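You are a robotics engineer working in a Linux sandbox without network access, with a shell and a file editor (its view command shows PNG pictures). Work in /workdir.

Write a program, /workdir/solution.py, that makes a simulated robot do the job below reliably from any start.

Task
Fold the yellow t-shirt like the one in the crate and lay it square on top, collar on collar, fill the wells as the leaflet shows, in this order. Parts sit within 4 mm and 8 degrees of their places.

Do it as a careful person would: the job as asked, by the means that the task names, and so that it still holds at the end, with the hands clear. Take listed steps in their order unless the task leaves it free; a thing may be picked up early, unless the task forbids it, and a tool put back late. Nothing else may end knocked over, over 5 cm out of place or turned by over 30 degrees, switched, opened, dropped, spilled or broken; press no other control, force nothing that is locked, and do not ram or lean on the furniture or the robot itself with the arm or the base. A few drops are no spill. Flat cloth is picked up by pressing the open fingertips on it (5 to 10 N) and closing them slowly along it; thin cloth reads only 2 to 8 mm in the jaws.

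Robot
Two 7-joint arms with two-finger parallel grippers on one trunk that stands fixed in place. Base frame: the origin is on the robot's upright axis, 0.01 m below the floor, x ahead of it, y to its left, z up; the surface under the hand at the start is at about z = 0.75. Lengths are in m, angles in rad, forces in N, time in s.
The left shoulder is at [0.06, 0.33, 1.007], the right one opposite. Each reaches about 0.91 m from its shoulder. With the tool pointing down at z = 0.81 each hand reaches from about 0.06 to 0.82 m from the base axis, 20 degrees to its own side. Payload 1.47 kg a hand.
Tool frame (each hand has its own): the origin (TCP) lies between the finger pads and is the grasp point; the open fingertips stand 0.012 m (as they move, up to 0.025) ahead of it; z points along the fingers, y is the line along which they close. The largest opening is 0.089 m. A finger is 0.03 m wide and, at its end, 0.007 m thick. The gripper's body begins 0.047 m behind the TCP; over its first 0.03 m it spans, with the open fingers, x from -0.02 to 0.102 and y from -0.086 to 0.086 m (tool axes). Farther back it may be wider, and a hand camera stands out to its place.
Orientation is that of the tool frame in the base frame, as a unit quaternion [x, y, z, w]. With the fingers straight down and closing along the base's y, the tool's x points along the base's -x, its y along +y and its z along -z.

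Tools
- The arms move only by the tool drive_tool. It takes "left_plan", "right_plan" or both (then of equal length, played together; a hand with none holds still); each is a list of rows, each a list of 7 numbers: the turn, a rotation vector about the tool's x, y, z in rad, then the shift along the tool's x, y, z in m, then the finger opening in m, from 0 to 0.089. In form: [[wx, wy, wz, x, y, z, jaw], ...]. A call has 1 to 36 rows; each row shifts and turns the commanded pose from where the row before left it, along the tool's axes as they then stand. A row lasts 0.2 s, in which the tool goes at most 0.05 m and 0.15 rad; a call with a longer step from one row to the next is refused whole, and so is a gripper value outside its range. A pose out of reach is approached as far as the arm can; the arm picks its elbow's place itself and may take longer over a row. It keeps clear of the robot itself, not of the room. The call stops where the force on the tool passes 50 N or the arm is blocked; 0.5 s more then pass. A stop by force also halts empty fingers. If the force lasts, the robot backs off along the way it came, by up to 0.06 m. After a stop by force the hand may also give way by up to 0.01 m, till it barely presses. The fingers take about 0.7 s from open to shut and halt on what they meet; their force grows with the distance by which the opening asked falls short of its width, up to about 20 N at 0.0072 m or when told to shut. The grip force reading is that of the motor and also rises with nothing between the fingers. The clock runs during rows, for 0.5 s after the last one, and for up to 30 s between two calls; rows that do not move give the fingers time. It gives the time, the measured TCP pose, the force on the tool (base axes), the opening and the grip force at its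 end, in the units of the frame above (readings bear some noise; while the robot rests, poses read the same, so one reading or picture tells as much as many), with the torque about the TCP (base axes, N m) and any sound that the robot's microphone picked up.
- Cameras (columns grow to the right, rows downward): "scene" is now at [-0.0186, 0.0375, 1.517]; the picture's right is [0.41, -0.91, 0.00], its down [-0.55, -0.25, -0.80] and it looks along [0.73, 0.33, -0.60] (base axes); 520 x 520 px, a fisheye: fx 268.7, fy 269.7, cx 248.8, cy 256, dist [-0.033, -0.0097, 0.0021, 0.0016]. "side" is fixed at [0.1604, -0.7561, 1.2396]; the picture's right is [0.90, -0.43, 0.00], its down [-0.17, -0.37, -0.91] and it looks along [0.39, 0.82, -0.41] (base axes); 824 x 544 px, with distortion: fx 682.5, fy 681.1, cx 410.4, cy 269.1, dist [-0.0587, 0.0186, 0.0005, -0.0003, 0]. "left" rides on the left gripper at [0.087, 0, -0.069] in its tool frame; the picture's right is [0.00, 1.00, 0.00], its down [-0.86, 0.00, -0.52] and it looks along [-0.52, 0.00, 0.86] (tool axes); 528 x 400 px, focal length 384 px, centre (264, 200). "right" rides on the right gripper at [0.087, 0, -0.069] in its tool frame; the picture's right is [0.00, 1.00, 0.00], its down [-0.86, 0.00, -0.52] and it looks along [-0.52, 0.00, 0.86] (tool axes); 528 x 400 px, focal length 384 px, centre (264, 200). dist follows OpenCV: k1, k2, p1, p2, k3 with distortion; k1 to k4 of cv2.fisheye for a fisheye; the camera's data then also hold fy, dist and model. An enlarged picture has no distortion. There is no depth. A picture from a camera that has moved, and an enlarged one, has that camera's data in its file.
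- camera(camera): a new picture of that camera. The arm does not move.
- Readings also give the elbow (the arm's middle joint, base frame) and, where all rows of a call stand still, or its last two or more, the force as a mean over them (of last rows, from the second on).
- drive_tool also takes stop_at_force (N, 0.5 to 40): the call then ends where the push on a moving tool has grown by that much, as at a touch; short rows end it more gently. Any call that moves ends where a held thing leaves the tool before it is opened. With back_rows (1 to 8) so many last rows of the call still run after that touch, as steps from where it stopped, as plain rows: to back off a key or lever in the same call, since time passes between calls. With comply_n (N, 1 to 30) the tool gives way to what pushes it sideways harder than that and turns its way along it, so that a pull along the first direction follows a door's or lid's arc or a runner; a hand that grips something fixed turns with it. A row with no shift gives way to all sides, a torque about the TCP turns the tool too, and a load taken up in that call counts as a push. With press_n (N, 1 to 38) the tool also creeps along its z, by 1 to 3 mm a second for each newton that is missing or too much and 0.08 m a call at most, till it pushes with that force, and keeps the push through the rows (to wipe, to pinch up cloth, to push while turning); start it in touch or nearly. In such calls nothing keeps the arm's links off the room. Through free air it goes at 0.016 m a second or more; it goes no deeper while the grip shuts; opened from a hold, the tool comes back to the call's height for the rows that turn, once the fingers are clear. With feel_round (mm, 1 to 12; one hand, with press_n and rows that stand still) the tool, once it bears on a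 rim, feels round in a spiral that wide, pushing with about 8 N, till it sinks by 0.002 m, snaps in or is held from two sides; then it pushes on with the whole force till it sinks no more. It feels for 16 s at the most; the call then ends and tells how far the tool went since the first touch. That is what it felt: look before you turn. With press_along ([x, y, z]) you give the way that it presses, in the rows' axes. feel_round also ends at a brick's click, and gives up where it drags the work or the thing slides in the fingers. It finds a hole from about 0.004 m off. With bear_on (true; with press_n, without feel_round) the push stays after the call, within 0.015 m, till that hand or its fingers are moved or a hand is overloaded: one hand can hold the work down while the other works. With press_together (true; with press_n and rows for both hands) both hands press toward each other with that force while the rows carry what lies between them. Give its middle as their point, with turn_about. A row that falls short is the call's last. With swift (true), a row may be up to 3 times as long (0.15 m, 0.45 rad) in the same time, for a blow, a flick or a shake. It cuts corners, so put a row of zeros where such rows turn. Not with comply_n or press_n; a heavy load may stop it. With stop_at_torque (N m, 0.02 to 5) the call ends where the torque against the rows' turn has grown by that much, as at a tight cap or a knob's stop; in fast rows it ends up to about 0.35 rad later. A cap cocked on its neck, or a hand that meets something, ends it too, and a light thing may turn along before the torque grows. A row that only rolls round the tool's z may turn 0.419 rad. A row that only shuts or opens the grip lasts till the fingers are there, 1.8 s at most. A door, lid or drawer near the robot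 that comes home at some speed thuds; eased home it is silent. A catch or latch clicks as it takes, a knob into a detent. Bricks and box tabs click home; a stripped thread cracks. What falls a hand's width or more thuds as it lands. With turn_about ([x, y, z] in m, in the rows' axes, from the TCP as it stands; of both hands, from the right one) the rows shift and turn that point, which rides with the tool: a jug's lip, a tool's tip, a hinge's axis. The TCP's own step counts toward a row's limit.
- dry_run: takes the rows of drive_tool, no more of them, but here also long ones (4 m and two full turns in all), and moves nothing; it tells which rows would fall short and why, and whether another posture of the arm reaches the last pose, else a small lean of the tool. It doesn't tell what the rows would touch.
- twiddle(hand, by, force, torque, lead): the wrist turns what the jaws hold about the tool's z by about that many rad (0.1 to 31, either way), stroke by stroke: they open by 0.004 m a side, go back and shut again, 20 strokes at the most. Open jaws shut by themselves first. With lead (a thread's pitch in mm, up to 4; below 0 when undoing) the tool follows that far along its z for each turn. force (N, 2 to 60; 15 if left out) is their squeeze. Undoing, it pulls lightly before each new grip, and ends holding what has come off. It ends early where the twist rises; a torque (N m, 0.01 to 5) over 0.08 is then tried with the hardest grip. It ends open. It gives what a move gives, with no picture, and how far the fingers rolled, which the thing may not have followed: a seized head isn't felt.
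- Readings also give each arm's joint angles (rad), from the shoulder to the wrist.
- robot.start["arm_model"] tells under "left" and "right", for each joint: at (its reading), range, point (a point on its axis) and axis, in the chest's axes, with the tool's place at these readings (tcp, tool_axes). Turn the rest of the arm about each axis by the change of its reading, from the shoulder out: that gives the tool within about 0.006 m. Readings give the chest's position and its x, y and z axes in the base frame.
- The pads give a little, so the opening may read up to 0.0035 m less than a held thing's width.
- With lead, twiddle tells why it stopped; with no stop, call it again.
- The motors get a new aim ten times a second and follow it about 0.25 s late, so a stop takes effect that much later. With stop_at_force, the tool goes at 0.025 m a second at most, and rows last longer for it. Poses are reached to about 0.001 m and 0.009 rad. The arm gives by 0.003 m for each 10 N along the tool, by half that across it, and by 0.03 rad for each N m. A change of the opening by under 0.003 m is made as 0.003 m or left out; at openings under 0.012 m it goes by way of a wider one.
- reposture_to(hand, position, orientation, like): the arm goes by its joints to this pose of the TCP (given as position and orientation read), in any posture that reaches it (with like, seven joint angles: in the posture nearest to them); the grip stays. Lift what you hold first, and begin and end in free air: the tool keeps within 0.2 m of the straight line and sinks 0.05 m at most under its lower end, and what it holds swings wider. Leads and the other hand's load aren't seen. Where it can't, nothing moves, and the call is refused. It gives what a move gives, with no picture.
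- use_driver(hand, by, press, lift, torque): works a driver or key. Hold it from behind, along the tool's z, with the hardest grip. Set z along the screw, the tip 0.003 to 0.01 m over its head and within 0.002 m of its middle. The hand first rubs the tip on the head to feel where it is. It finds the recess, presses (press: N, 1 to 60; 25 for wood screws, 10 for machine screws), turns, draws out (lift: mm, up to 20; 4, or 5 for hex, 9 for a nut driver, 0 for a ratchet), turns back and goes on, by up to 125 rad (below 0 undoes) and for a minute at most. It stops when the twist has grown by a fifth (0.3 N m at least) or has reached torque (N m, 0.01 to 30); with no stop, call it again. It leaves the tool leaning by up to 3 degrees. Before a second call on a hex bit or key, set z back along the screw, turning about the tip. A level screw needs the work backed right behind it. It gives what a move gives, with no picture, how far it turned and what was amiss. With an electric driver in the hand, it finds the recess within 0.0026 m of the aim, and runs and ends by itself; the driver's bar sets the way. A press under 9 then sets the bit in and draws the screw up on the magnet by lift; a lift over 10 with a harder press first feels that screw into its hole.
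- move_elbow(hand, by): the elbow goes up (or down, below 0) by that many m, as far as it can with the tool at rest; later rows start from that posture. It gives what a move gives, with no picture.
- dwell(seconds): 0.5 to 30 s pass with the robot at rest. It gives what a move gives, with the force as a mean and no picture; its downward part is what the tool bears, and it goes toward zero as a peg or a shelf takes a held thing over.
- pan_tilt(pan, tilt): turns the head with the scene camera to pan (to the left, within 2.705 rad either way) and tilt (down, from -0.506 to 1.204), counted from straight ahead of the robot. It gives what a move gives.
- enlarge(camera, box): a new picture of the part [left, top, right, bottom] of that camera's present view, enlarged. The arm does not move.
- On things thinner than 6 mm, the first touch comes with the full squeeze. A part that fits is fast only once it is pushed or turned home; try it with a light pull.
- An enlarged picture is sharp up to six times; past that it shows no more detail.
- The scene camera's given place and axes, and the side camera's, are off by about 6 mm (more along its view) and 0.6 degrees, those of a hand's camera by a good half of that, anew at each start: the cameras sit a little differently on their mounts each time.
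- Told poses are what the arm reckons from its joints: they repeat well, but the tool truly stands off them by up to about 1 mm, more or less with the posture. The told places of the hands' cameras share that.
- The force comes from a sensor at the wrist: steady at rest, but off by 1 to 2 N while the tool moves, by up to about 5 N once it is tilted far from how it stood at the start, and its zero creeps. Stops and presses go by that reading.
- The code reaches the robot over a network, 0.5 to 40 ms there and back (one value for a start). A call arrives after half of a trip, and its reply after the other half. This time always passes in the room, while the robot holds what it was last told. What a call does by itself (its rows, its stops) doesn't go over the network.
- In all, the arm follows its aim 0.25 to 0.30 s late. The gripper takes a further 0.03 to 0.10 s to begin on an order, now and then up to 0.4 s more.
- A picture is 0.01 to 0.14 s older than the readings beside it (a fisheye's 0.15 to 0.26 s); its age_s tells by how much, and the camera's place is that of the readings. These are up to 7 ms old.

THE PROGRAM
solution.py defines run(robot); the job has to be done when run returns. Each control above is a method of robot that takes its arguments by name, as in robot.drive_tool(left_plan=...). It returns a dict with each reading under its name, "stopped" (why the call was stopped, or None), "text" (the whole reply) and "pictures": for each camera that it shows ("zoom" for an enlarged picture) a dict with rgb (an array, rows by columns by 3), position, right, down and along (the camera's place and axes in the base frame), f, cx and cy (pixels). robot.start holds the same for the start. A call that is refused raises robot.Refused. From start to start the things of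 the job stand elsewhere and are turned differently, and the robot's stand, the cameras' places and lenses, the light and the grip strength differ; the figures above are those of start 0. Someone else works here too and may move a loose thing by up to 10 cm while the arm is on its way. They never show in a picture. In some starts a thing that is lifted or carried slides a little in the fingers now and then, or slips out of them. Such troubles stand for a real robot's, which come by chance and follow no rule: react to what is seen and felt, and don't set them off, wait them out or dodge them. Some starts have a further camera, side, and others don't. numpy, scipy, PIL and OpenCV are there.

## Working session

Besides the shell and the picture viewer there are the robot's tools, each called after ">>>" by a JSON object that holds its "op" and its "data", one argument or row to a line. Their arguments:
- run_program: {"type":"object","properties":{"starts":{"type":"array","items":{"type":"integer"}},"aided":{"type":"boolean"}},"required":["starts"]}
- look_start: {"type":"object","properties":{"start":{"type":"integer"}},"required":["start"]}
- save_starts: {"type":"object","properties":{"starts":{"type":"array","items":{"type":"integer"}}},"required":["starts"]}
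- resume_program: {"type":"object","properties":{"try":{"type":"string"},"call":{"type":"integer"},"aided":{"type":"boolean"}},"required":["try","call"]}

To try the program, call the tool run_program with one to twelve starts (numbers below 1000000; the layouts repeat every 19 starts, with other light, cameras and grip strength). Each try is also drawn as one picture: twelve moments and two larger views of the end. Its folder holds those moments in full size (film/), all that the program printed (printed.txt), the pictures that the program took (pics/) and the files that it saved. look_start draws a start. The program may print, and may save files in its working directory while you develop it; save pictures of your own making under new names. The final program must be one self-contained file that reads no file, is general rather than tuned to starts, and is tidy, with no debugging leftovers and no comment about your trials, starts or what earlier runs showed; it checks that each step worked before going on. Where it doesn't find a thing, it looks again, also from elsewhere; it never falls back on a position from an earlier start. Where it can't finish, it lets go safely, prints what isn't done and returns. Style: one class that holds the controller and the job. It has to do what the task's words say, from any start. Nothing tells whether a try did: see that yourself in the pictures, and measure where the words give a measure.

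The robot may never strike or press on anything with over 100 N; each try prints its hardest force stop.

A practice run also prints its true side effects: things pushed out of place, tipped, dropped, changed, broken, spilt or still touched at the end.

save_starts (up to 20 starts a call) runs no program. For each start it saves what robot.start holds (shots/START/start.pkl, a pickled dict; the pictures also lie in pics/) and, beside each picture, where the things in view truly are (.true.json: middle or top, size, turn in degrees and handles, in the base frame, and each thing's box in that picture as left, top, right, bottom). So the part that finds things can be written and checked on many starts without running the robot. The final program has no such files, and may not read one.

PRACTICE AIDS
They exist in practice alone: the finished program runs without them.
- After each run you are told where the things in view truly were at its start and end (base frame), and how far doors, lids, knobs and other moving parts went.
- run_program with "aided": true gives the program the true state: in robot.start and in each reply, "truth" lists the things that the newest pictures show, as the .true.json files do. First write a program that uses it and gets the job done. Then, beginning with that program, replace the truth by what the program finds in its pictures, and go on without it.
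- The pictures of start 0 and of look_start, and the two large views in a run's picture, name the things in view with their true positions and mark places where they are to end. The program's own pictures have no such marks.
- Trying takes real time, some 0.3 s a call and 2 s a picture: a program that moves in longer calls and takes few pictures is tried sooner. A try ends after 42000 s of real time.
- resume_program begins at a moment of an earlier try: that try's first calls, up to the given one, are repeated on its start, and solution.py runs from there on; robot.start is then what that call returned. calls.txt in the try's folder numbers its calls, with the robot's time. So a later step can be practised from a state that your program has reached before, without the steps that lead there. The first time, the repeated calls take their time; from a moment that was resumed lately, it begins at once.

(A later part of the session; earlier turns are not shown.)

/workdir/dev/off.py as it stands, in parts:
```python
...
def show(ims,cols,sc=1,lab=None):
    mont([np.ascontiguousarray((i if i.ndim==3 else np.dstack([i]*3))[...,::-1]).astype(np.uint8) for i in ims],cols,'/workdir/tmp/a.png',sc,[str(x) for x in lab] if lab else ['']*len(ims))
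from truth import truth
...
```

>>> {"op": "run_program", "data": {
  "starts": [2000,2001,2002,2003,2004,2005,2006,2007,2008,2009,2010,2011]
}}

```text
start 2000: the program ran to its end; ended at 1107 s after 695 calls; force stops 0; side effects: none; picture: runs/047_start2000/film.png
truly, at the start (base frame, m): yellow t-shirt middle [0.538, 0.395, 0.767], its own corners (two of the hem, then the upper outer ends) [[0.483, 0.374, 0.746], [0.511, 0.419, 0.743], [0.547, 0.361, 0.742], [0.542, 0.541, 0.748]], the middle of its top edge [0.58, 0.431, 0.743], 21% lying open; coffee tin middle [0.506, -0.328, 0.788], turned 65.0 degrees; honey jar middle [0.484, -0.128, 0.773], turned -164.0 degrees; nut tin middle [0.595, -0.529, 0.769], turned 84.0 degrees; soap carton middle [0.477, -0.244, 0.776], turned -68.0 degrees; folded yellow t-shirt middle [0.708, -0.233, 0.759], turned -88.0 degrees; gift crate middle [0.713, -0.282, 0.759], turned -87.0 degrees
truly, at the end (base frame, m): yellow t-shirt middle [0.696, -0.228, 0.782], its own corners (two of the hem, then the upper outer ends) [[0.817, -0.203, 0.779], [0.791, -0.244, 0.783], [0.697, -0.159, 0.78], [0.689, -0.273, 0.785]], the middle of its top edge [0.805, -0.222, 0.776], 26% lying open; coffee tin middle [0.613, -0.415, 0.796], turned 50.0 degrees; honey jar middle [0.684, -0.411, 0.781], turned 167.0 degrees; nut tin middle [0.758, -0.406, 0.777], turned 88.0 degrees; soap carton middle [0.831, -0.403, 0.784], turned 4.0 degrees
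The crate is packed.

start 2001: the program ran to its end; ended at 983 s after 641 calls; force stops 0; side effects: none; picture: runs/047_start2001/film.png
truly, at the start (base frame, m): yellow t-shirt middle [0.707, 0.259, 0.766], its own corners (two of the hem, then the upper outer ends) [[0.65, 0.239, 0.745], [0.679, 0.284, 0.741], [0.714, 0.225, 0.74], [0.714, 0.404, 0.746]], the middle of its top edge [0.749, 0.294, 0.741], 20% lying open; coffee tin middle [0.548, -0.483, 0.787], turned -23.0 degrees; honey jar middle [0.667, -0.151, 0.772], turned -42.0 degrees; nut tin middle [0.555, -0.688, 0.767], turned 153.0 degrees; soap carton middle [0.566, -0.401, 0.774], turned -131.0 degrees; gift crate middle [0.771, -0.444, 0.757], turned -92.0 degrees; folded yellow t-shirt middle [0.769, -0.394, 0.758], turned -92.0 degrees
truly, at the end (base frame, m): yellow t-shirt middle [0.73, -0.379, 0.778], its own corners (two of the hem, then the upper outer ends) [[0.839, -0.328, 0.777], [0.803, -0.412, 0.777], [0.764, -0.36, 0.772], [0.767, -0.404, 0.781]], the middle of its top edge [0.843, -0.363, 0.775], 29% lying open; coffee tin middle [0.629, -0.568, 0.795], turned -23.0 degrees; honey jar middle [0.702, -0.571, 0.78], turned -73.0 degrees; nut tin middle [0.774, -0.572, 0.775], turned -179.0 degrees; soap carton middle [0.846, -0.575, 0.782], turned 178.0 degrees
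Trying again: the nut tin is not in the fingers
The crate is packed.

start 2002: the program ran to its end; ended at 738 s after 475 calls; force stops 0; side effects: none; picture: runs/047_start2002/film.png
truly, at the start (base frame, m): yellow t-shirt middle [0.672, 0.414, 0.773], its own corners (two of the hem, then the upper outer ends) [[0.614, 0.402, 0.752], [0.648, 0.443, 0.748], [0.676, 0.38, 0.748], [0.697, 0.558, 0.754]], the middle of its top edge [0.718, 0.445, 0.748], 20% lying open; coffee tin middle [0.489, -0.328, 0.794], turned -93.0 degrees; honey jar middle [0.54, 0.057, 0.779], turned 136.0 degrees; nut tin middle [0.514, -0.475, 0.775], turned -77.0 degrees; soap carton middle [0.506, -0.25, 0.782], turned 104.0 degrees; folded yellow t-shirt middle [0.714, -0.161, 0.765], turned -88.0 degrees; gift crate middle [0.719, -0.21, 0.765], turned -88.0 degrees
truly, at the end (base frame, m): yellow t-shirt middle [0.704, -0.164, 0.788], its own corners (two of the hem, then the upper outer ends) [[0.833, -0.119, 0.786], [0.802, -0.192, 0.796], [0.715, -0.116, 0.784], [0.694, -0.202, 0.79]], the middle of its top edge [0.811, -0.156, 0.798], 27% lying open; coffee tin middle [0.615, -0.345, 0.802], turned -107.0 degrees; honey jar middle [0.688, -0.341, 0.787], turned 106.0 degrees; nut tin middle [0.76, -0.338, 0.783], turned -62.0 degrees; soap carton middle [0.834, -0.335, 0.79], turned -178.0 degrees
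The crate is packed.

start 2003: the program ran to its end; ended at 845 s after 544 calls; force stops 0; side effects: none; picture: runs/047_start2003/film.png
truly, at the start (base frame, m): yellow t-shirt middle [0.677, 0.432, 0.766], its own corners (two of the hem, then the upper outer ends) [[0.619, 0.421, 0.746], [0.654, 0.462, 0.742], [0.68, 0.398, 0.741], [0.706, 0.576, 0.747]], the middle of its top edge [0.724, 0.462, 0.742], 20% lying open; coffee tin middle [0.507, -0.034, 0.787], turned 165.0 degrees; honey jar middle [0.474, -0.312, 0.772], turned 176.0 degrees; nut tin middle [0.489, -0.451, 0.768], turned 61.0 degrees; soap carton middle [0.504, -0.11, 0.775], turned -134.0 degrees; gift crate middle [0.706, -0.203, 0.758], turned -91.0 degrees; folded yellow t-shirt middle [0.704, -0.153, 0.758], turned -92.0 degrees
truly, at the end (base frame, m): yellow t-shirt middle [0.689, -0.158, 0.78], its own corners (two of the hem, then the upper outer ends) [[0.809, -0.144, 0.781], [0.753, -0.206, 0.777], [0.716, -0.124, 0.773], [0.715, -0.191, 0.781]], the middle of its top edge [0.803, -0.155, 0.781], 29% lying open; coffee tin middle [0.596, -0.331, 0.795], turned 135.0 degrees; honey jar middle [0.668, -0.332, 0.78], turned 131.0 degrees; nut tin middle [0.74, -0.333, 0.776], turned 79.0 degrees; soap carton middle [0.812, -0.335, 0.783], turned 178.0 degrees
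Trying again: the fingers do not get round the nut tin
The crate is packed.

start 2004: the program ran to its end; ended at 783 s after 514 calls; force stops 0; side effects: none; picture: runs/047_start2004/film.png
truly, at the start (base frame, m): yellow t-shirt middle [0.637, 0.626, 0.76], its own corners (two of the hem, then the upper outer ends) [[0.583, 0.601, 0.739], [0.608, 0.649, 0.736], [0.648, 0.593, 0.735], [0.632, 0.772, 0.741]], the middle of its top edge [0.676, 0.665, 0.736], 21% lying open; coffee tin middle [0.424, -0.133, 0.781], turned 98.0 degrees; honey jar middle [0.449, 0.153, 0.766], turned 46.0 degrees; nut tin middle [0.531, -0.368, 0.762], turned -81.0 degrees; soap carton middle [0.481, 0.053, 0.769], turned 53.0 degrees
truly, at the end (base frame, m): yellow t-shirt middle [0.669, -0.029, 0.775], its own corners (two of the hem, then the upper outer ends) [[0.79, 0.033, 0.779], [0.768, -0.081, 0.784], [0.713, -0.014, 0.767], [0.69, -0.072, 0.773]], the middle of its top edge [0.775, -0.034, 0.78], 28% lying open; coffee tin middle [0.562, -0.198, 0.789], turned 83.0 degrees; honey jar middle [0.634, -0.201, 0.774], turned 15.0 degrees; nut tin middle [0.706, -0.206, 0.77], turned -67.0 degrees; soap carton middle [0.778, -0.21, 0.777], turned -3.0 degrees
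The crate is packed.

start 2005: the program ran to its end; ended at 801 s after 515 calls; force stops 0; side effects: none; picture: runs/047_start2005/film.png
truly, at the start (base frame, m): yellow t-shirt middle [0.598, 0.34, 0.762], its own corners (two of the hem, then the upper outer ends) [[0.54, 0.328, 0.741], [0.575, 0.369, 0.737], [0.601, 0.306, 0.736], [0.625, 0.484, 0.742]], the middle of its top edge [0.645, 0.37, 0.737], 20% lying open; coffee tin middle [0.541, 0.022, 0.783], turned 136.0 degrees; honey jar middle [0.464, -0.098, 0.768], turned 161.0 degrees; nut tin middle [0.53, -0.49, 0.763], turned -131.0 degrees; soap carton middle [0.524, -0.183, 0.77], turned 22.0 degrees; folded yellow t-shirt middle [0.722, -0.176, 0.754], turned -88.0 degrees
truly, at the end (base frame, m): yellow t-shirt middle [0.712, -0.178, 0.776], its own corners (two of the hem, then the upper outer ends) [[0.819, -0.155, 0.78], [0.811, -0.216, 0.774], [0.734, -0.12, 0.773], [0.707, -0.215, 0.777]], the middle of its top edge [0.831, -0.163, 0.776], 27% lying open; coffee tin middle [0.626, -0.36, 0.791], turned 105.0 degrees; honey jar middle [0.697, -0.356, 0.776], turned 127.0 degrees; nut tin middle [0.77, -0.353, 0.771], turned -117.0 degrees; soap carton middle [0.842, -0.349, 0.778], turned 3.0 degrees
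The crate is packed.

start 2006: the program ran to its end; ended at 1248 s after 801 calls; force stops 0; side effects: none; picture: runs/047_start2006/film.png
truly, at the start (base frame, m): yellow t-shirt middle [0.705, 0.412, 0.775], its own corners (two of the hem, then the upper outer ends) [[0.646, 0.411, 0.754], [0.687, 0.445, 0.75], [0.702, 0.377, 0.75], [0.758, 0.548, 0.756]], the middle of its top edge [0.757, 0.433, 0.75], 20% lying open; coffee tin middle [0.44, -0.295, 0.796], turned 148.0 degrees; honey jar middle [0.51, 0.009, 0.781], turned 116.0 degrees; nut tin middle [0.447, -0.385, 0.777], turned 163.0 degrees; soap carton middle [0.498, -0.098, 0.784], turned 44.0 degrees
truly, at the end (base frame, m): yellow t-shirt middle [0.692, -0.19, 0.789], its own corners (two of the hem, then the upper outer ends) [[0.795, -0.138, 0.786], [0.757, -0.232, 0.785], [0.739, -0.166, 0.782], [0.723, -0.23, 0.792]], the middle of its top edge [0.812, -0.193, 0.782], 30% lying open; coffee tin middle [0.586, -0.357, 0.804], turned 133.0 degrees; honey jar middle [0.658, -0.361, 0.789], turned 86.0 degrees; nut tin middle [0.731, -0.366, 0.785], turned 164.0 degrees; soap carton middle [0.804, -0.371, 0.792], turned -3.0 degrees
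Trying again: the left arm falls short
The crate is packed.

start 2007: the program ran to its end; ended at 792 s after 506 calls; force stops 0; side effects: none; picture: runs/047_start2007/film.png
truly, at the start (base frame, m): yellow t-shirt middle [0.57, 0.286, 0.764], its own corners (two of the hem, then the upper outer ends) [[0.511, 0.278, 0.743], [0.548, 0.317, 0.739], [0.571, 0.251, 0.738], [0.606, 0.428, 0.744]], the middle of its top edge [0.618, 0.313, 0.739], 20% lying open; coffee tin middle [0.49, -0.38, 0.785], turned -155.0 degrees; honey jar middle [0.5, -0.262, 0.77], turned 104.0 degrees; nut tin middle [0.483, -0.547, 0.765], turned -76.0 degrees; soap carton middle [0.505, -0.187, 0.772], turned 80.0 degrees; folded yellow t-shirt middle [0.696, -0.258, 0.756], turned -90.0 degrees
truly, at the end (base frame, m): yellow t-shirt middle [0.686, -0.253, 0.778], its own corners (two of the hem, then the upper outer ends) [[0.773, -0.227, 0.781], [0.732, -0.277, 0.775], [0.698, -0.238, 0.77], [0.723, -0.288, 0.78]], the middle of its top edge [0.807, -0.254, 0.771], 29% lying open; coffee tin middle [0.595, -0.438, 0.793], turned -169.0 degrees; honey jar middle [0.668, -0.437, 0.778], turned 74.0 degrees; nut tin middle [0.739, -0.436, 0.773], turned -60.0 degrees; soap carton middle [0.813, -0.434, 0.78], turned 1.0 degrees
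The crate is packed.

start 2008: the program ran to its end; ended at 598 s after 427 calls; force stops 0; side effects: gift crate was pushed out of place; picture: runs/047_start2008/film.png
truly, at the start (base frame, m): yellow t-shirt middle [0.878, 0.398, 0.776], its own corners (two of the hem, then the upper outer ends) [[0.819, 0.394, 0.755], [0.859, 0.43, 0.751], [0.877, 0.364, 0.751], [0.923, 0.538, 0.757]], the middle of its top edge [0.928, 0.422, 0.751], 21% lying open; coffee tin middle [0.674, -0.166, 0.797], turned -179.0 degrees; honey jar middle [0.652, -0.049, 0.782], turned -75.0 degrees; nut tin middle [0.618, -0.305, 0.778], turned -109.0 degrees; soap carton middle [0.67, 0.056, 0.785], turned 100.0 degrees
truly, at the end (base frame, m): yellow t-shirt middle [0.789, 0.215, 0.776], its own corners (two of the hem, then the upper outer ends) [[0.801, 0.164, 0.758], [0.777, 0.219, 0.751], [0.852, 0.14, 0.751], [0.869, 0.344, 0.751]], the middle of its top edge [0.787, 0.23, 0.785], 23% lying open; coffee tin middle [0.749, 0.604, 0.797], turned -118.0 degrees; honey jar middle [0.716, 0.688, 0.782], turned -30.0 degrees; nut tin middle [0.607, -0.517, 0.778], turned -140.0 degrees; soap carton middle [0.84, 0.593, 0.785], turned 177.0 degrees
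Trying again: the shirt is out of reach
Trying again: the fingers have missed the cloth
Trying again: the left arm falls short
Stopped: the left arm falls short
Not packed: shirt, coffee tin, honey jar, nut tin, soap carton

start 2009: the program ran to its end; ended at 763 s after 479 calls; force stops 0; side effects: none; picture: runs/047_start2009/film.png
truly, at the start (base frame, m): yellow t-shirt middle [0.624, 0.377, 0.769], its own corners (two of the hem, then the upper outer ends) [[0.581, 0.337, 0.748], [0.589, 0.39, 0.744], [0.645, 0.349, 0.744], [0.572, 0.514, 0.75]], the middle of its top edge [0.648, 0.427, 0.744], 20% lying open; coffee tin middle [0.472, -0.267, 0.79], turned 8.0 degrees; honey jar middle [0.559, 0.149, 0.775], turned 93.0 degrees; nut tin middle [0.564, -0.444, 0.77], turned 86.0 degrees; soap carton middle [0.476, -0.149, 0.777], turned 85.0 degrees; gift crate middle [0.71, -0.198, 0.76], turned -92.0 degrees
truly, at the end (base frame, m): yellow t-shirt middle [0.703, -0.139, 0.787], its own corners (two of the hem, then the upper outer ends) [[0.814, -0.138, 0.794], [0.821, -0.194, 0.781], [0.719, -0.062, 0.778], [0.68, -0.174, 0.784]], the middle of its top edge [0.81, -0.133, 0.798], 24% lying open; coffee tin middle [0.597, -0.323, 0.798], turned -7.0 degrees; honey jar middle [0.67, -0.326, 0.783], turned 49.0 degrees; nut tin middle [0.742, -0.328, 0.778], turned 100.0 degrees; soap carton middle [0.815, -0.332, 0.785], turned -2.0 degrees
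The crate is packed.

start 2010: the program ran to its end; ended at 965 s after 623 calls; force stops 0; side effects: none; picture: runs/047_start2010/film.png
truly, at the start (base frame, m): yellow t-shirt middle [0.639, 0.482, 0.766], its own corners (two of the hem, then the upper outer ends) [[0.589, 0.449, 0.746], [0.607, 0.5, 0.742], [0.655, 0.451, 0.741], [0.612, 0.625, 0.747]], the middle of its top edge [0.672, 0.527, 0.742], 20% lying open; coffee tin middle [0.524, -0.252, 0.787], turned -132.0 degrees; honey jar middle [0.527, -0.062, 0.772], turned 51.0 degrees; nut tin middle [0.542, -0.396, 0.768], turned 108.0 degrees; soap carton middle [0.551, -0.134, 0.775], turned -106.0 degrees; gift crate middle [0.75, -0.166, 0.758], turned -84.0 degrees; folded yellow t-shirt middle [0.741, -0.117, 0.758], turned -84.0 degrees
truly, at the end (base frame, m): yellow t-shirt middle [0.706, -0.123, 0.784], its own corners (two of the hem, then the upper outer ends) [[0.791, -0.119, 0.796], [0.804, -0.109, 0.786], [0.729, -0.076, 0.778], [0.699, -0.162, 0.798]], the middle of its top edge [0.818, -0.114, 0.792], 23% lying open; coffee tin middle [0.631, -0.308, 0.795], turned -132.0 degrees; honey jar middle [0.702, -0.299, 0.78], turned 18.0 degrees; nut tin middle [0.774, -0.292, 0.776], turned 124.0 degrees; soap carton middle [0.847, -0.283, 0.783], turned -173.0 degrees
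The crate is packed.

start 2011: the program ran to its end; ended at 726 s after 478 calls; force stops 0; side effects: farm tee on the floor; picture: runs/047_start2011/film.png
truly, at the start (base frame, m): yellow t-shirt middle [0.749, 0.433, 0.757], its own corners (two of the hem, then the upper outer ends) [[0.69, 0.421, 0.736], [0.726, 0.462, 0.732], [0.752, 0.398, 0.732], [0.777, 0.576, 0.737]], the middle of its top edge [0.796, 0.462, 0.732], 20% lying open; coffee tin middle [0.473, -0.254, 0.778], turned 105.0 degrees; honey jar middle [0.522, -0.085, 0.763], turned -67.0 degrees; nut tin middle [0.495, -0.425, 0.758], turned 93.0 degrees; soap carton middle [0.525, -0.177, 0.765], turned -113.0 degrees; gift crate middle [0.718, -0.262, 0.748], turned -96.0 degrees; folded yellow t-shirt middle [0.721, -0.213, 0.749], turned -96.0 degrees
truly, at the end (base frame, m): yellow t-shirt middle [0.46, 0.252, 0.009], its own corners (two of the hem, then the upper outer ends) [[0.474, 0.393, 0.044], [0.374, 0.179, 0.015], [0.479, 0.023, 0.001], [0.582, 0.453, -0.003]], the middle of its top edge [0.473, 0.265, -0.008], 28% lying open; coffee tin middle [0.473, -0.254, 0.778], turned 105.0 degrees; honey jar middle [0.488, -0.339, 0.763], turned -127.0 degrees; nut tin middle [0.495, -0.425, 0.758], turned 93.0 degrees; soap carton middle [0.525, -0.177, 0.765], turned -113.0 degrees
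Trying again: the shirt is nowhere in sight
Trying again: the fingers have missed the cloth
Trying again: the shirt is nowhere in sight
Stopped: the fingers have missed the cloth
Not packed: shirt, coffee tin, honey jar, nut tin, soap carton
```

```bash
cd /workdir && ls runs/047_start2011 runs/047_start2011/film && ls runs/047_start2011/pics | tr '\n' ' ' | cut -c1-3000; echo; sed -n 100,175p runs/047_start2011/calls.txt | cut -c1-160; cat runs/047_start2011/pics/$(ls runs/047_start2011/pics | grep json | sed -n 20p); cat dev/seq.py dev/trio.py
```

```text
runs/047_start2011:
calls.txt
film
film.png
pics
printed.txt
solution.py

runs/047_start2011/film:
00_0s.png
01_28s.png
02_64s.png
03_86s.png
04_130s.png
05_167s.png
06_233s.png
07_290s.png
08_404s.png
09_502s.png
10_657s.png
11_726s.png
000_left.json 000_left.png 000_right.json 000_right.png 000_scene.json 000_scene.png 000_side.json 000_side.png 006_right.json 006_right.png 012_left.json 012_left.png 017_left.json 017_left.png 021_left.json 021_left.png 026_left.json 026_left.png 031_left.json 031_left.png 036_left.json 036_left.png 042_right.json 042_right.png 047_right.json 047_right.png 051_right.json 051_right.png 056_right.json 056_right.png 061_right.json 061_right.png 066_right.json 066_right.png 074_right.json 074_right.png 081_left.json 081_left.png 086_left.json 086_left.png 092_right.json 092_right.png 095_right.json 095_right.png 099_right.json 099_right.png 103_left.json 103_left.png 109_right.json 109_right.png 114_right.json 114_right.png 118_right.json 118_right.png 135_left.json 135_left.png 140_left.json 140_left.png 155_left.json 155_left.png 160_left.json 160_left.png 183_left.json 183_left.png 187_left.json 187_left.png 202_left.json 202_left.png 206_left.json 206_left.png 230_left.json 230_left.png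 234_left.json 234_left.png 245_zoom.json 245_zoom.png 257_left.json 257_left.png 261_left.json 261_left.png 294_left.json 294_left.png 298_left.json 298_left.png 310_zoom.json 310_zoom.png 322_left.json 322_left.png 326_left.json 326_left.png 358_left.json 358_left.png 362_left.json 362_left.png 371_left.json 371_left.png 375_left.json 375_left.png 409_left.json 409_left.png 413_left.json 413_left.png 421_right.json 421_right.png 425_right.json 425_right.png 428_right.json 428_right.png 432_right.json 432_right.png 436_left.json 436_left.png 459_right.json 459_right.png 463_right.json 463_right.png 466_right.json 466_right.png 469_right.json 469_right.png 473_left.json 473_left.png 478_left.json 478_left.png 482_left.json 482_left.png 490_right.json 490_right.png 494_right.json 494_right.png 497_right.json 497_right.png 500_right.json 500_right.png 504_left.json 504_left.png 

100 133.7 s drive_tool
101 135.1 s drive_tool
102 139.7 s drive_tool
103 140.4 s drive_tool
104 143.2 s drive_tool
105 144.4 s drive_tool
106 145.5 s drive_tool
107 146.2 s drive_tool
108 148.0 s reposture_to
109 149.2 s drive_tool
110 151.4 s reposture_to
111 152.6 s drive_tool
112 153.3 s drive_tool
113 153.3 s camera
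114 154.6 s reposture_to
115 155.8 s drive_tool
116 156.5 s drive_tool
117 156.5 s camera
118 159.6 s reposture_to
119 160.7 s drive_tool
120 161.7 s dwell
121 164.4 s drive_tool
122 166.7 s drive_tool
123 173.2 s drive_tool
124 175.7 s drive_tool
125 177.1 s drive_tool
126 177.8 s drive_tool
127 181.3 s reposture_to
128 182.4 s drive_tool
129 183.1 s drive_tool
130 183.2 s camera
131 184.5 s reposture_to
132 185.6 s drive_tool
133 186.4 s drive_tool
134 186.4 s camera
135 188.4 s reposture_to
136 191.6 s reposture_to
137 192.7 s drive_tool
138 193.7 s dwell
139 196.5 s drive_tool
140 199.5 s drive_tool
141 200.9 s drive_tool
142 204.4 s drive_tool
143 206.6 s drive_tool
144 208.4 s drive_tool
145 211.3 s drive_tool
146 212.6 s drive_tool
147 213.4 s drive_tool
148 215.3 s reposture_to
149 216.5 s drive_tool
150 217.2 s drive_tool
151 219.6 s reposture_to
152 221.6 s drive_tool
153 222.3 s drive_tool
154 222.3 s camera
155 224.4 s reposture_to
156 226.4 s drive_tool
157 227.1 s drive_tool
158 227.1 s camera
159 229.0 s reposture_to
160 230.3 s drive_tool
161 233.0 s drive_tool
162 234.6 s drive_tool
163 239.9 s drive_tool
164 240.9 s dwell
165 244.1 s drive_tool
166 246.2 s drive_tool
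167 247.0 s drive_tool
168 248.6 s reposture_to
169 249.8 s drive_tool
170 250.5 s drive_tool
171 250.5 s camera
172 252.0 s reposture_to
173 253.1 s drive_tool
174 253.9 s drive_tool
175 253.9 s camera
{"position": [0.7025, 0.2195, 1.3291], "right": [-0.1004, -0.995, -0.0054], "down": [-0.995, 0.1004, 0.0003], "along": [0.0002, 0.0055, -1.0], "f": 384.1, "cx": 264.0, "cy": 200.0, "age_s": 0.019}import sys,glob,re;sys.path.insert(0,'/workdir/dev')
from cm import *
ims=[];lab=[];cols=int(sys.argv[3]);cell=0.8*cols/1900
for spec in sys.argv[2].split(','):
    s,*r=spec.split(':');d=f'/workdir/runs/{sys.argv[1]}_start{s}'
    F=sorted(glob.glob(d+'/o[0-9][0-9]*_obs.pkl'),key=lambda f:int(f.split('/')[-1][1:].split('_')[0]))
    pins=[];txt=[]
    for l in open(d+'/log.txt'):
        if 'TRUE obs' in l: pins.append([]);txt.append('')
        if " pinch {" in l and pins: pins[-1]+=[v[0] for v in eval(l.split('pinch ')[1]).values()]
        if re.search('ROUND [cf]',l): txt[-1]+=l.split()[2]
    for k in list(range(len(F)))[slice(*map(int,r)) if r else slice(None)]:
        b=load(F[k]);low=np.array((-0.06,b.line-0.36));im=ortho(b,low,(0.5,b.line+0.44),cell)
        for v in pins[k]:
            i=((v-low)/cell).astype(int);cv2.drawMarker(im,(int(im.shape[1]-1-i[1]),int(im.shape[0]-1-i[0])),(0,0,0),cv2.MARKER_CROSS,11,1)
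        ims.append(im[:int(0.555/cell),:int(0.795/cell)]);lab.append(f"{s} {k} {txt[k]}")
show(ims,cols,1,lab)
import sys,glob,re;sys.path.insert(0,'/workdir/dev')
from cm import *
ims=[];lab=[];cell=float(sys.argv[3]) if len(sys.argv)>3 else 0.0018
def view(b,frame,hx,hy,z):
    XY=outward(frame,grid((-hx,-hy),(hx,hy),cell));tot=0;cnt=0
    for s in b.shots:
        w=b.sample(s,cv2.distanceTransform(np.pad(b.unhidden(s)[1:-1,1:-1],1).astype(np.uint8),cv2.DIST_L2,3),at(XY,z))**10
        tot=tot+w[...,None].astype(float)*b.sample(s,s['rgb'],at(XY,z));cnt=cnt+w.astype(float)
    im=np.ascontiguousarray((tot/np.maximum(cnt,1e-9)[...,None]).astype(np.uint8))
    if hasattr(b,'keys'):
        for k,c in zip(inward(frame,b.keys[:,:2]),[(255,0,0),(255,0,255),(0,0,255),(0,255,255),(255,255,255)]):
            i=((k+(hx,hy))/cell).astype(int);cv2.circle(im,(int(i[1]),int(i[0])),2,c,-1)
    r=[((np.array([hy,hx])+s*np.array(PILE[:1:-1])/2)/cell).astype(int).tolist() for s in(-1,1)]
    cv2.rectangle(im,*r,(0,255,0),1)
    return np.ascontiguousarray(im[::-1,::-1])
for pat in sys.argv[1].split(','):
  for d in sorted(glob.glob(f'/workdir/runs/{pat}')):
    F=sorted(glob.glob(d+'/o[0-9][0-9]*_*.pkl'),key=lambda f:int(f.split('/')[-1][1:].split('_')[0]))
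    E=[i for i,f in enumerate(F) if 'end' in f]
    if not E: continue
    b=load(F[E[0]-1]);fr,_=b.box(b.bench[b.cloth]);a=view(b,fr,0.16,0.14,0.015)
    b=load(F[E[0]]);e=view(b,b.pile(),0.16,0.14,0.043)
    ims.append(np.hstack([a,e]));lab.append(d.split('/')[-1].replace('start',''))
show(ims,int(sys.argv[2]),1,lab)
```

View /workdir/runs/047_start2011/film.png

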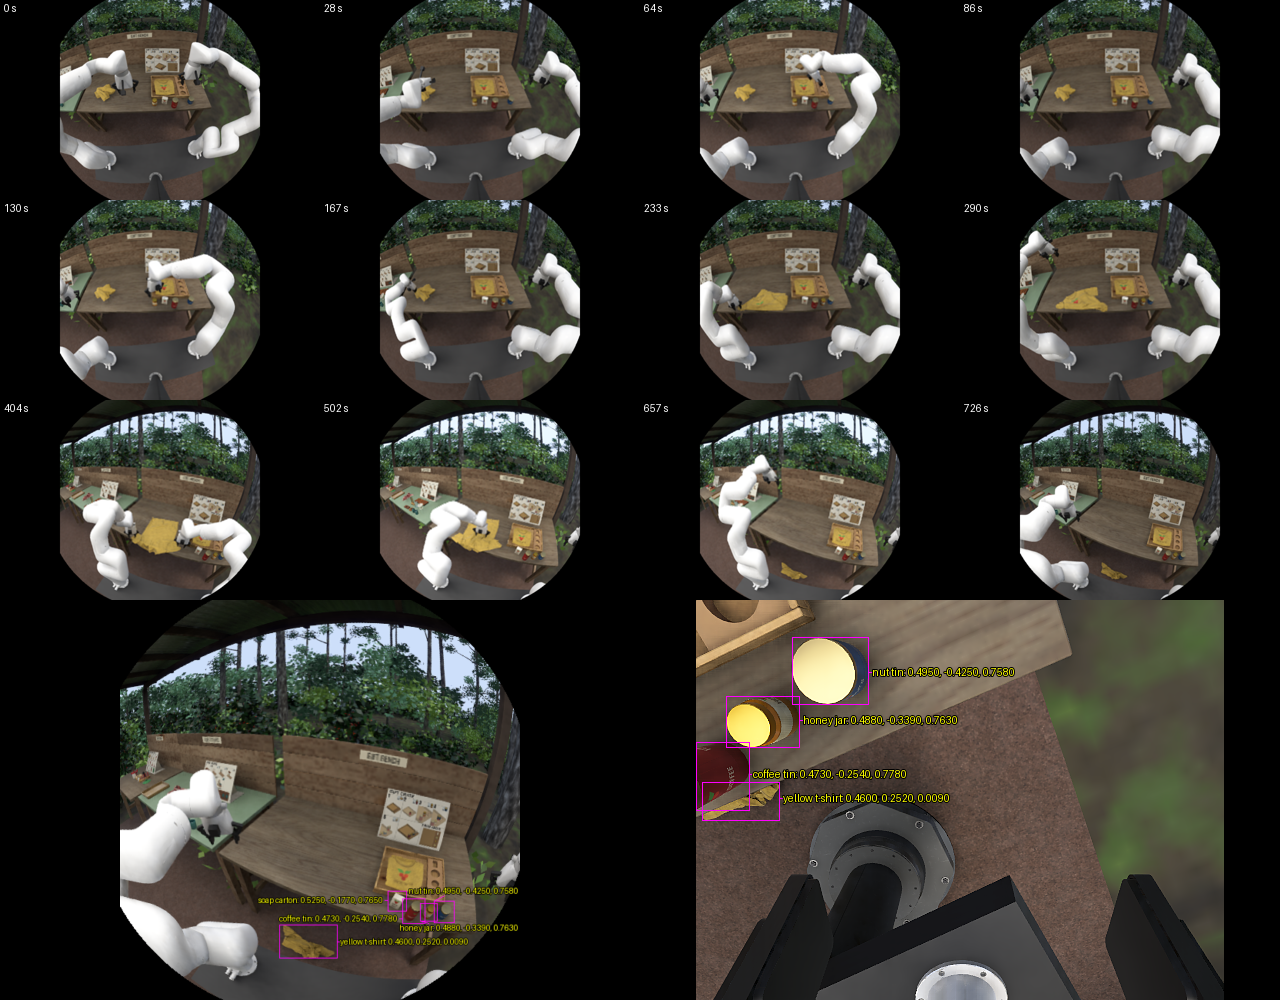

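```bash
cd /workdir && cat > dev/raw.py <<'E'
"""raw.py RUN start first last cols [pattern] : montage of the program's own pictures"""
import sys,glob,cv2,numpy as np
run,s,a,b,cols=sys.argv[1],sys.argv[2],*map(int,sys.argv[3:6]);pat=sys.argv[6] if len(sys.argv)>6 else '*';step=int(sys.argv[7]) if len(sys.argv)>7 else 1
F=[f for f in sorted(glob.glob(f'/workdir/runs/{run}_start{s}/pics/*_{pat}.png'),key=lambda f:int(f.split('/')[-1].split('_')[0])) if a<=int(f.split('/')[-1].split('_')[0])<=b][::step]
w=1900//cols;h=w*400//528;ims=[]
for f in F:
    im=cv2.resize(cv2.imread(f),(w,h),interpolation=cv2.INTER_AREA);cv2.putText(im,f.split('/')[-1][:-4],(3,14),0,0.5,(255,0,255),2);ims.append(im)
ims+=[0*ims[0]]*(-len(ims)%cols)
cv2.imwrite('/workdir/tmp/a.png',np.vstack([np.hstack(ims[i:i+cols]) for i in range(0,len(ims),cols)]))
E
python dev/raw.py 047 2011 183 413 5
```

```text
(no output)
```

View /workdir/tmp/a.png

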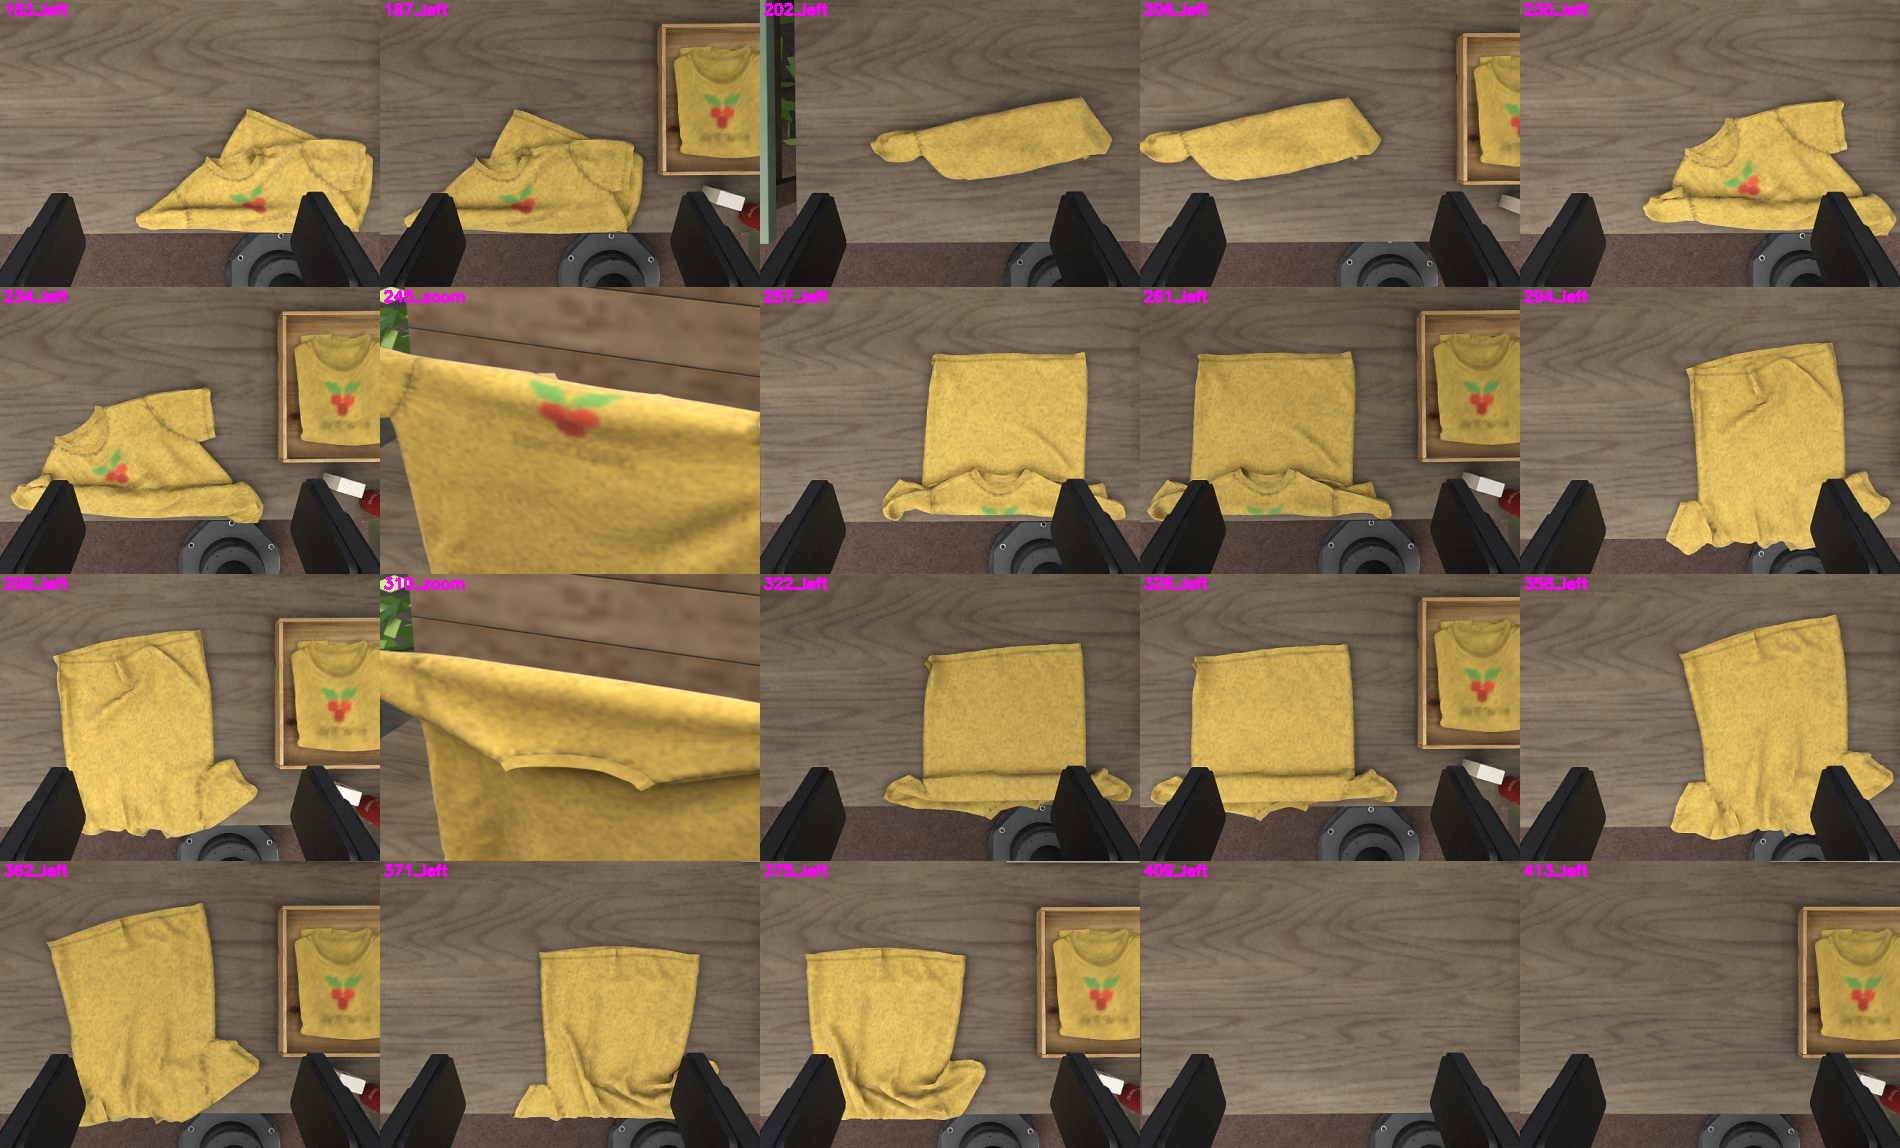

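```bash
cd /workdir && python - <<'E'
import cv2,numpy as np
d='runs/047_start2011/'
ims=[cv2.resize(cv2.imread(d+'pics/%s.png'%n)[40:400,40:528],None,fx=1.3,fy=1.3,interpolation=cv2.INTER_CUBIC) for n in ('261_left','294_left','298_left','326_left','358_left','375_left')]
cv2.imwrite('tmp/a.png',np.vstack([np.hstack(ims[:3]),np.hstack(ims[3:])]))
E
sed -n 245,285p runs/047_start2011/calls.txt | tr '\n' ';'; for d in runs/04[456]_start*; do echo -n "${d#runs/} "; grep FIT $d/log.txt | head -4 | sed 's/.*FIT//' | tr '\n' '|' | tr -s ' '; echo; done
```

```text
245 373.0 s reposture_to;246 374.2 s drive_tool;247 377.0 s reposture_to;248 378.9 s drive_tool;249 381.9 s drive_tool;250 384.4 s drive_tool;251 385.7 s drive_tool;252 388.1 s reposture_to;253 390.1 s drive_tool;254 390.8 s drive_tool;255 390.8 s camera;256 392.1 s reposture_to;257 393.3 s drive_tool;258 394.0 s drive_tool;259 394.0 s camera;260 397.0 s reposture_to;261 399.1 s reposture_to;262 401.0 s drive_tool;263 403.9 s drive_tool;264 406.8 s drive_tool;265 408.3 s drive_tool;266 411.9 s drive_tool;267 412.9 s dwell;268 415.7 s drive_tool;269 416.7 s pan_tilt;270 416.7 s enlarge;271 418.7 s drive_tool;272 422.7 s drive_tool;273 424.1 s drive_tool;274 425.7 s drive_tool;275 428.5 s reposture_to;276 430.4 s drive_tool;277 431.2 s drive_tool;278 433.1 s reposture_to;279 434.2 s drive_tool;280 435.0 s drive_tool;281 435.0 s camera;282 436.3 s reposture_to;283 437.5 s drive_tool;284 438.2 s drive_tool;285 438.2 s camera;044_start1342  [0.2974 0.6118 0.7544] 0.1035 0.289| [ 0.3419 0.3161 -0.0148] 0.0117 0.0664| [0.4473 0.306 0.0047] 0.0095 0.0362| [0.4633 0.3064 0.0022] 0.0084 0.0395|
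044_start1343  [0.2847 0.5561 0.0119] 0.1108 0.2285| [ 0.3091 0.2468 -0.2407] 0.0547 0.066| [0.3633 0.312 0.0436] 0.0076 0.036| [0.4254 0.3278 0.1551] 0.0163 0.0225|
044_start1344  [ 0.1353 0.4815 -1.2144] 0.1145 0.2116| [ 0.2213 0.1848 -1.0255] 0.0408 0.0945| [0.3236 0.3037 0.0007] 0.007 0.0371| [0.449 0.3089 0.0716] 0.0081 0.0251|
044_start1345  [ 0.2531 0.5232 -0.1644] 0.1083 0.2277| [ 0.2151 0.1614 -1.2294] 0.038 0.1022| [ 0.3169 0.2963 -0.0652] 0.0044 0.032| [0.4527 0.2935 0.0044] 0.0054 0.0244|
044_start1346  [0.2597 0.5714 0.7254] 0.0878 0.2752| [0.167 0.3827 0.3245] 0.0393 0.0451| [ 0.2785 0.2895 -0.0243] 0.0241 0.0547| [ 0.2876 0.2302 -0.3549] 0.0495 0.0421|
044_start1349  [0.2772 0.6111 0.7435] 0.1 0.2717| [ 0.2064 0.1623 -1.3625] 0.0472 0.1076| [ 0.3396 0.2896 -0.0485] 0.0064 0.04| [0.4498 0.2929 0.025 ] 0.0076 0.0252|
044_start42  [ 0.232 0.3919 -0.7385] 0.0809 0.2537| [ 0.3464 0.0184 -0.4975] 0.0116 0.0573| [ 0.3963 0.1632 -0.0544] 0.0299 0.0878| [ 0.2928 0.1173 -0.156 ] 0.0367 0.1502|
044_start5003  [ 0.2629 0.4492 -0.5598] 0.0836 0.2313| [ 0.3762 0.374 -0.0394] 0.0097 0.036| [ 0.4392 0.3715 -0.0194] 0.0103 0.022| [ 0.4618 0.3678 -0.0304] 0.011 0.0193|
044_start5052  [ 0.2852 0.4022 -0.8607] 0.0865 0.2659| [ 0.3513 0.0128 -0.6267] 0.0068 0.0651| [ 0.4248 0.1758 -0.1553] 0.0419 0.0966| [ 0.2587 0.1703 -0.1551] 0.0507 0.1605|
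044_start5061  [ 0.3167 0.3763 -0.7525] 0.086 0.2662| [ 0.35 0.0765 -0.0699] 0.0061 0.024| [0.4167 0.1241 0.2033] 0.0151 0.039| [0.4303 0.0847 0.0933] 0.0286 0.0353|
044_start5074  [ 0.3051 0.3634 -0.3448] 0.0855 0.2333| [ 0.3697 0.0423 -0.0442] 0.0066 0.0261| [ 0.4656 0.0441 -0.0163] 0.0053 0.0243| [ 0.2713 0.2264 -0.6152] 0.0987 0.242|
044_start80  [ 0.2266 0.3731 -0.7713] 0.0848 0.2537| [ 0.3395 0.0026 -0.545 ] 0.0058 0.0558| [ 0.3976 0.1577 -0.1044] 0.0324 0.0885| [ 0.2832 0.1221 -0.1202] 0.0537 0.1354|
045_start1127  [ 0.2625 0.4672 -0.5569] 0.0853 0.2258| [ 0.3803 0.3984 -0.0254] 0.0092 0.033| [ 0.4064 0.3938 -0.0373] 0.0057 0.022|
045_start118  [ 0.2291 0.383 -0.7374] 0.0815 0.2535| [ 0.3339 0.0066 -0.567 ] 0.0047 0.0589| [ 0.4687 0.015 -0.2219] 0.0042 0.0779| [0.3681 0.0624 0.1557] 0.0096 0.022|
045_start1200  [ 0.3235 0.408 -0.6051] 0.0834 0.253| [ 0.3859 0.3062 -0.0116] 0.0061 0.028| [0.4575 0.3073 0.0072] 0.0036 0.0182|
045_start1251  [ 0.3089 0.4538 -0.6232] 0.0841 0.25| [ 0.3558 0.2695 -0.0552] 0.0077 0.0244| [ 0.4599 0.2859 -0.0125] 0.0068 0.0255|
045_start1253  [ 0.3212 0.4131 -0.3323] 0.0833 0.2324| [ 0.3708 0.2978 -0.0328] 0.0068 0.03| [ 0.4325 0.296 -0.0183] 0.0055 0.022|
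045_start1343  [ 0.2925 0.3414 -0.7391] 0.0875 0.2561| [ 0.1025 0.1733 -0.439 ] 0.0267 0.0249| [0.2935 0.3918 0.4059] 0.0514 0.0515| [ 0.3581 0.3033 -0.0624] 0.0077 0.0316|
045_start42  [ 0.2274 0.3868 -0.764 ] 0.0844 0.2548| [ 0.3423 0.0188 -0.5395] 0.0314 0.0586| [ 0.2505 0.0229 -0.0435] 0.0244 0.0821| [ 0.3309 0.0157 -0.5748] 0.0117 0.0642|
045_start5003  [ 0.2629 0.4533 -0.5482] 0.0856 0.2275| [ 0.3599 0.3723 -0.0315] 0.0073 0.026| [ 0.4571 0.3678 -0.0241] 0.0048 0.0141|
045_start5052 
045_start5061  [ 0.3194 0.3746 -0.7488] 0.0861 0.2661| [ 0.3411 0.0515 -0.0638] 0.0065 0.0362| [0.4019 0.1005 0.0513] 0.0063 0.022|
045_start80  [ 0.2289 0.3749 -0.7496] 0.0829 0.253| [ 0.3422 0.0066 -0.5103] 0.0048 0.0497| [ 0.4626 0.0419 -0.2453] 0.007 0.0704| [0.362 0.0901 0.136 ] 0.0144 0.0315|
045_start99  [ 0.2276 0.3788 -0.7543] 0.0823 0.2518| [ 0.3418 0.0051 -0.5273] 0.0072 0.0587| [ 0.46 -0.0146 -0.2038] 0.01 0.0807| [ 0.3629 -0.0211 -0.0425] 0.0073 0.022|
046_start1401  [ 0.2577 0.3738 -0.1311] 0.0832 0.1786| [ 0.3722 0.2787 -0.0596] 0.0057 0.0255| [0.4586 0.2948 0.0015] 0.0048 0.0249|
046_start1402  [ 0.3159 0.427 -0.4494] 0.0844 0.2396| [ 0.3481 0.2447 -0.1008] 0.0061 0.0348| [0.4593 0.2814 0.0005] 0.0054 0.0234|
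046_start1430  [0.309 0.5633 0.479 ] 0.0915 0.2763| [0.3136 0.3959 0.3716] 0.047 0.0568| [ 0.3088 0.3025 -0.0382] 0.0068 0.0244| [0.4545 0.3035 0.0087] 0.0076 0.0288|
046_start1465  [ 0.275 0.5277 -0.0302] 0.1057 0.2156| [ 0.1407 0.3337 -0.1414] 0.0506 0.0662| [ 0.1499 0.3337 -0.0788] 0.038 0.0465| [ 0.2674 0.2342 -0.3746] 0.0388 0.0588|
046_start1499  [0.2824 0.3787 0.2017] 0.0842 0.2055| [ 0.2565 0.0469 -0.9159] 0.0499 0.0805| [ 0.3182 0.1418 -0.0318] 0.0064 0.0301| [0.4473 0.1455 0.0278] 0.0067 0.0268|
046_start1527  [ 0.3196 0.3793 -0.7216] 0.0854 0.2595| [ 0.3378 0.2711 -0.0748] 0.0074 0.022| [ 0.4576 0.2868 -0.015 ] 0.0059 0.0238|
046_start1528  [ 0.2974 0.3951 -0.674 ] 0.0875 0.2531| [0.3838 0.3037 0.0268] 0.0076 0.0236| [0.4593 0.3108 0.0312] 0.0038 0.013|
046_start1529  [0.3047 0.4758 0.4172] 0.0878 0.2643| [ 0.3233 0.252 -0.0268] 0.0197 0.05| [ 0.4529 0.2252 -0.0594] 0.0195 0.0308| [ 0.1812 0.0775 -1.0747] 0.0327 0.078|
046_start1530  [ 0.2285 0.3164 -0.7734] 0.0841 0.2432| [ 0.3227 0.2662 -0.0925] 0.0046 0.0486| [0.4596 0.2916 0.0138] 0.0054 0.0241|
046_start1531  [ 0.2944 0.3888 -0.8475] 0.0857 0.2662| [ 0.3744 0.2938 -0.0332] 0.006 0.0345| [0.461 0.2952 0.0013] 0.0074 0.0202|
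046_start1532  [ 0.1883 0.3339 -0.8463] 0.094 0.2443| [ 0.3644 0.2653 -0.0082] 0.005 0.022| [0.4643 0.2903 0.0097] 0.0048 0.0215|
046_start1596  [0.2462 0.5362 0.1026] 0.1005 0.203| [ 0.2105 0.1548 -1.3245] 0.0376 0.0996| [ 0.3146 0.2955 -0.0175] 0.0058 0.0259| [0.4556 0.2963 0.0155] 0.0074 0.0269|
```

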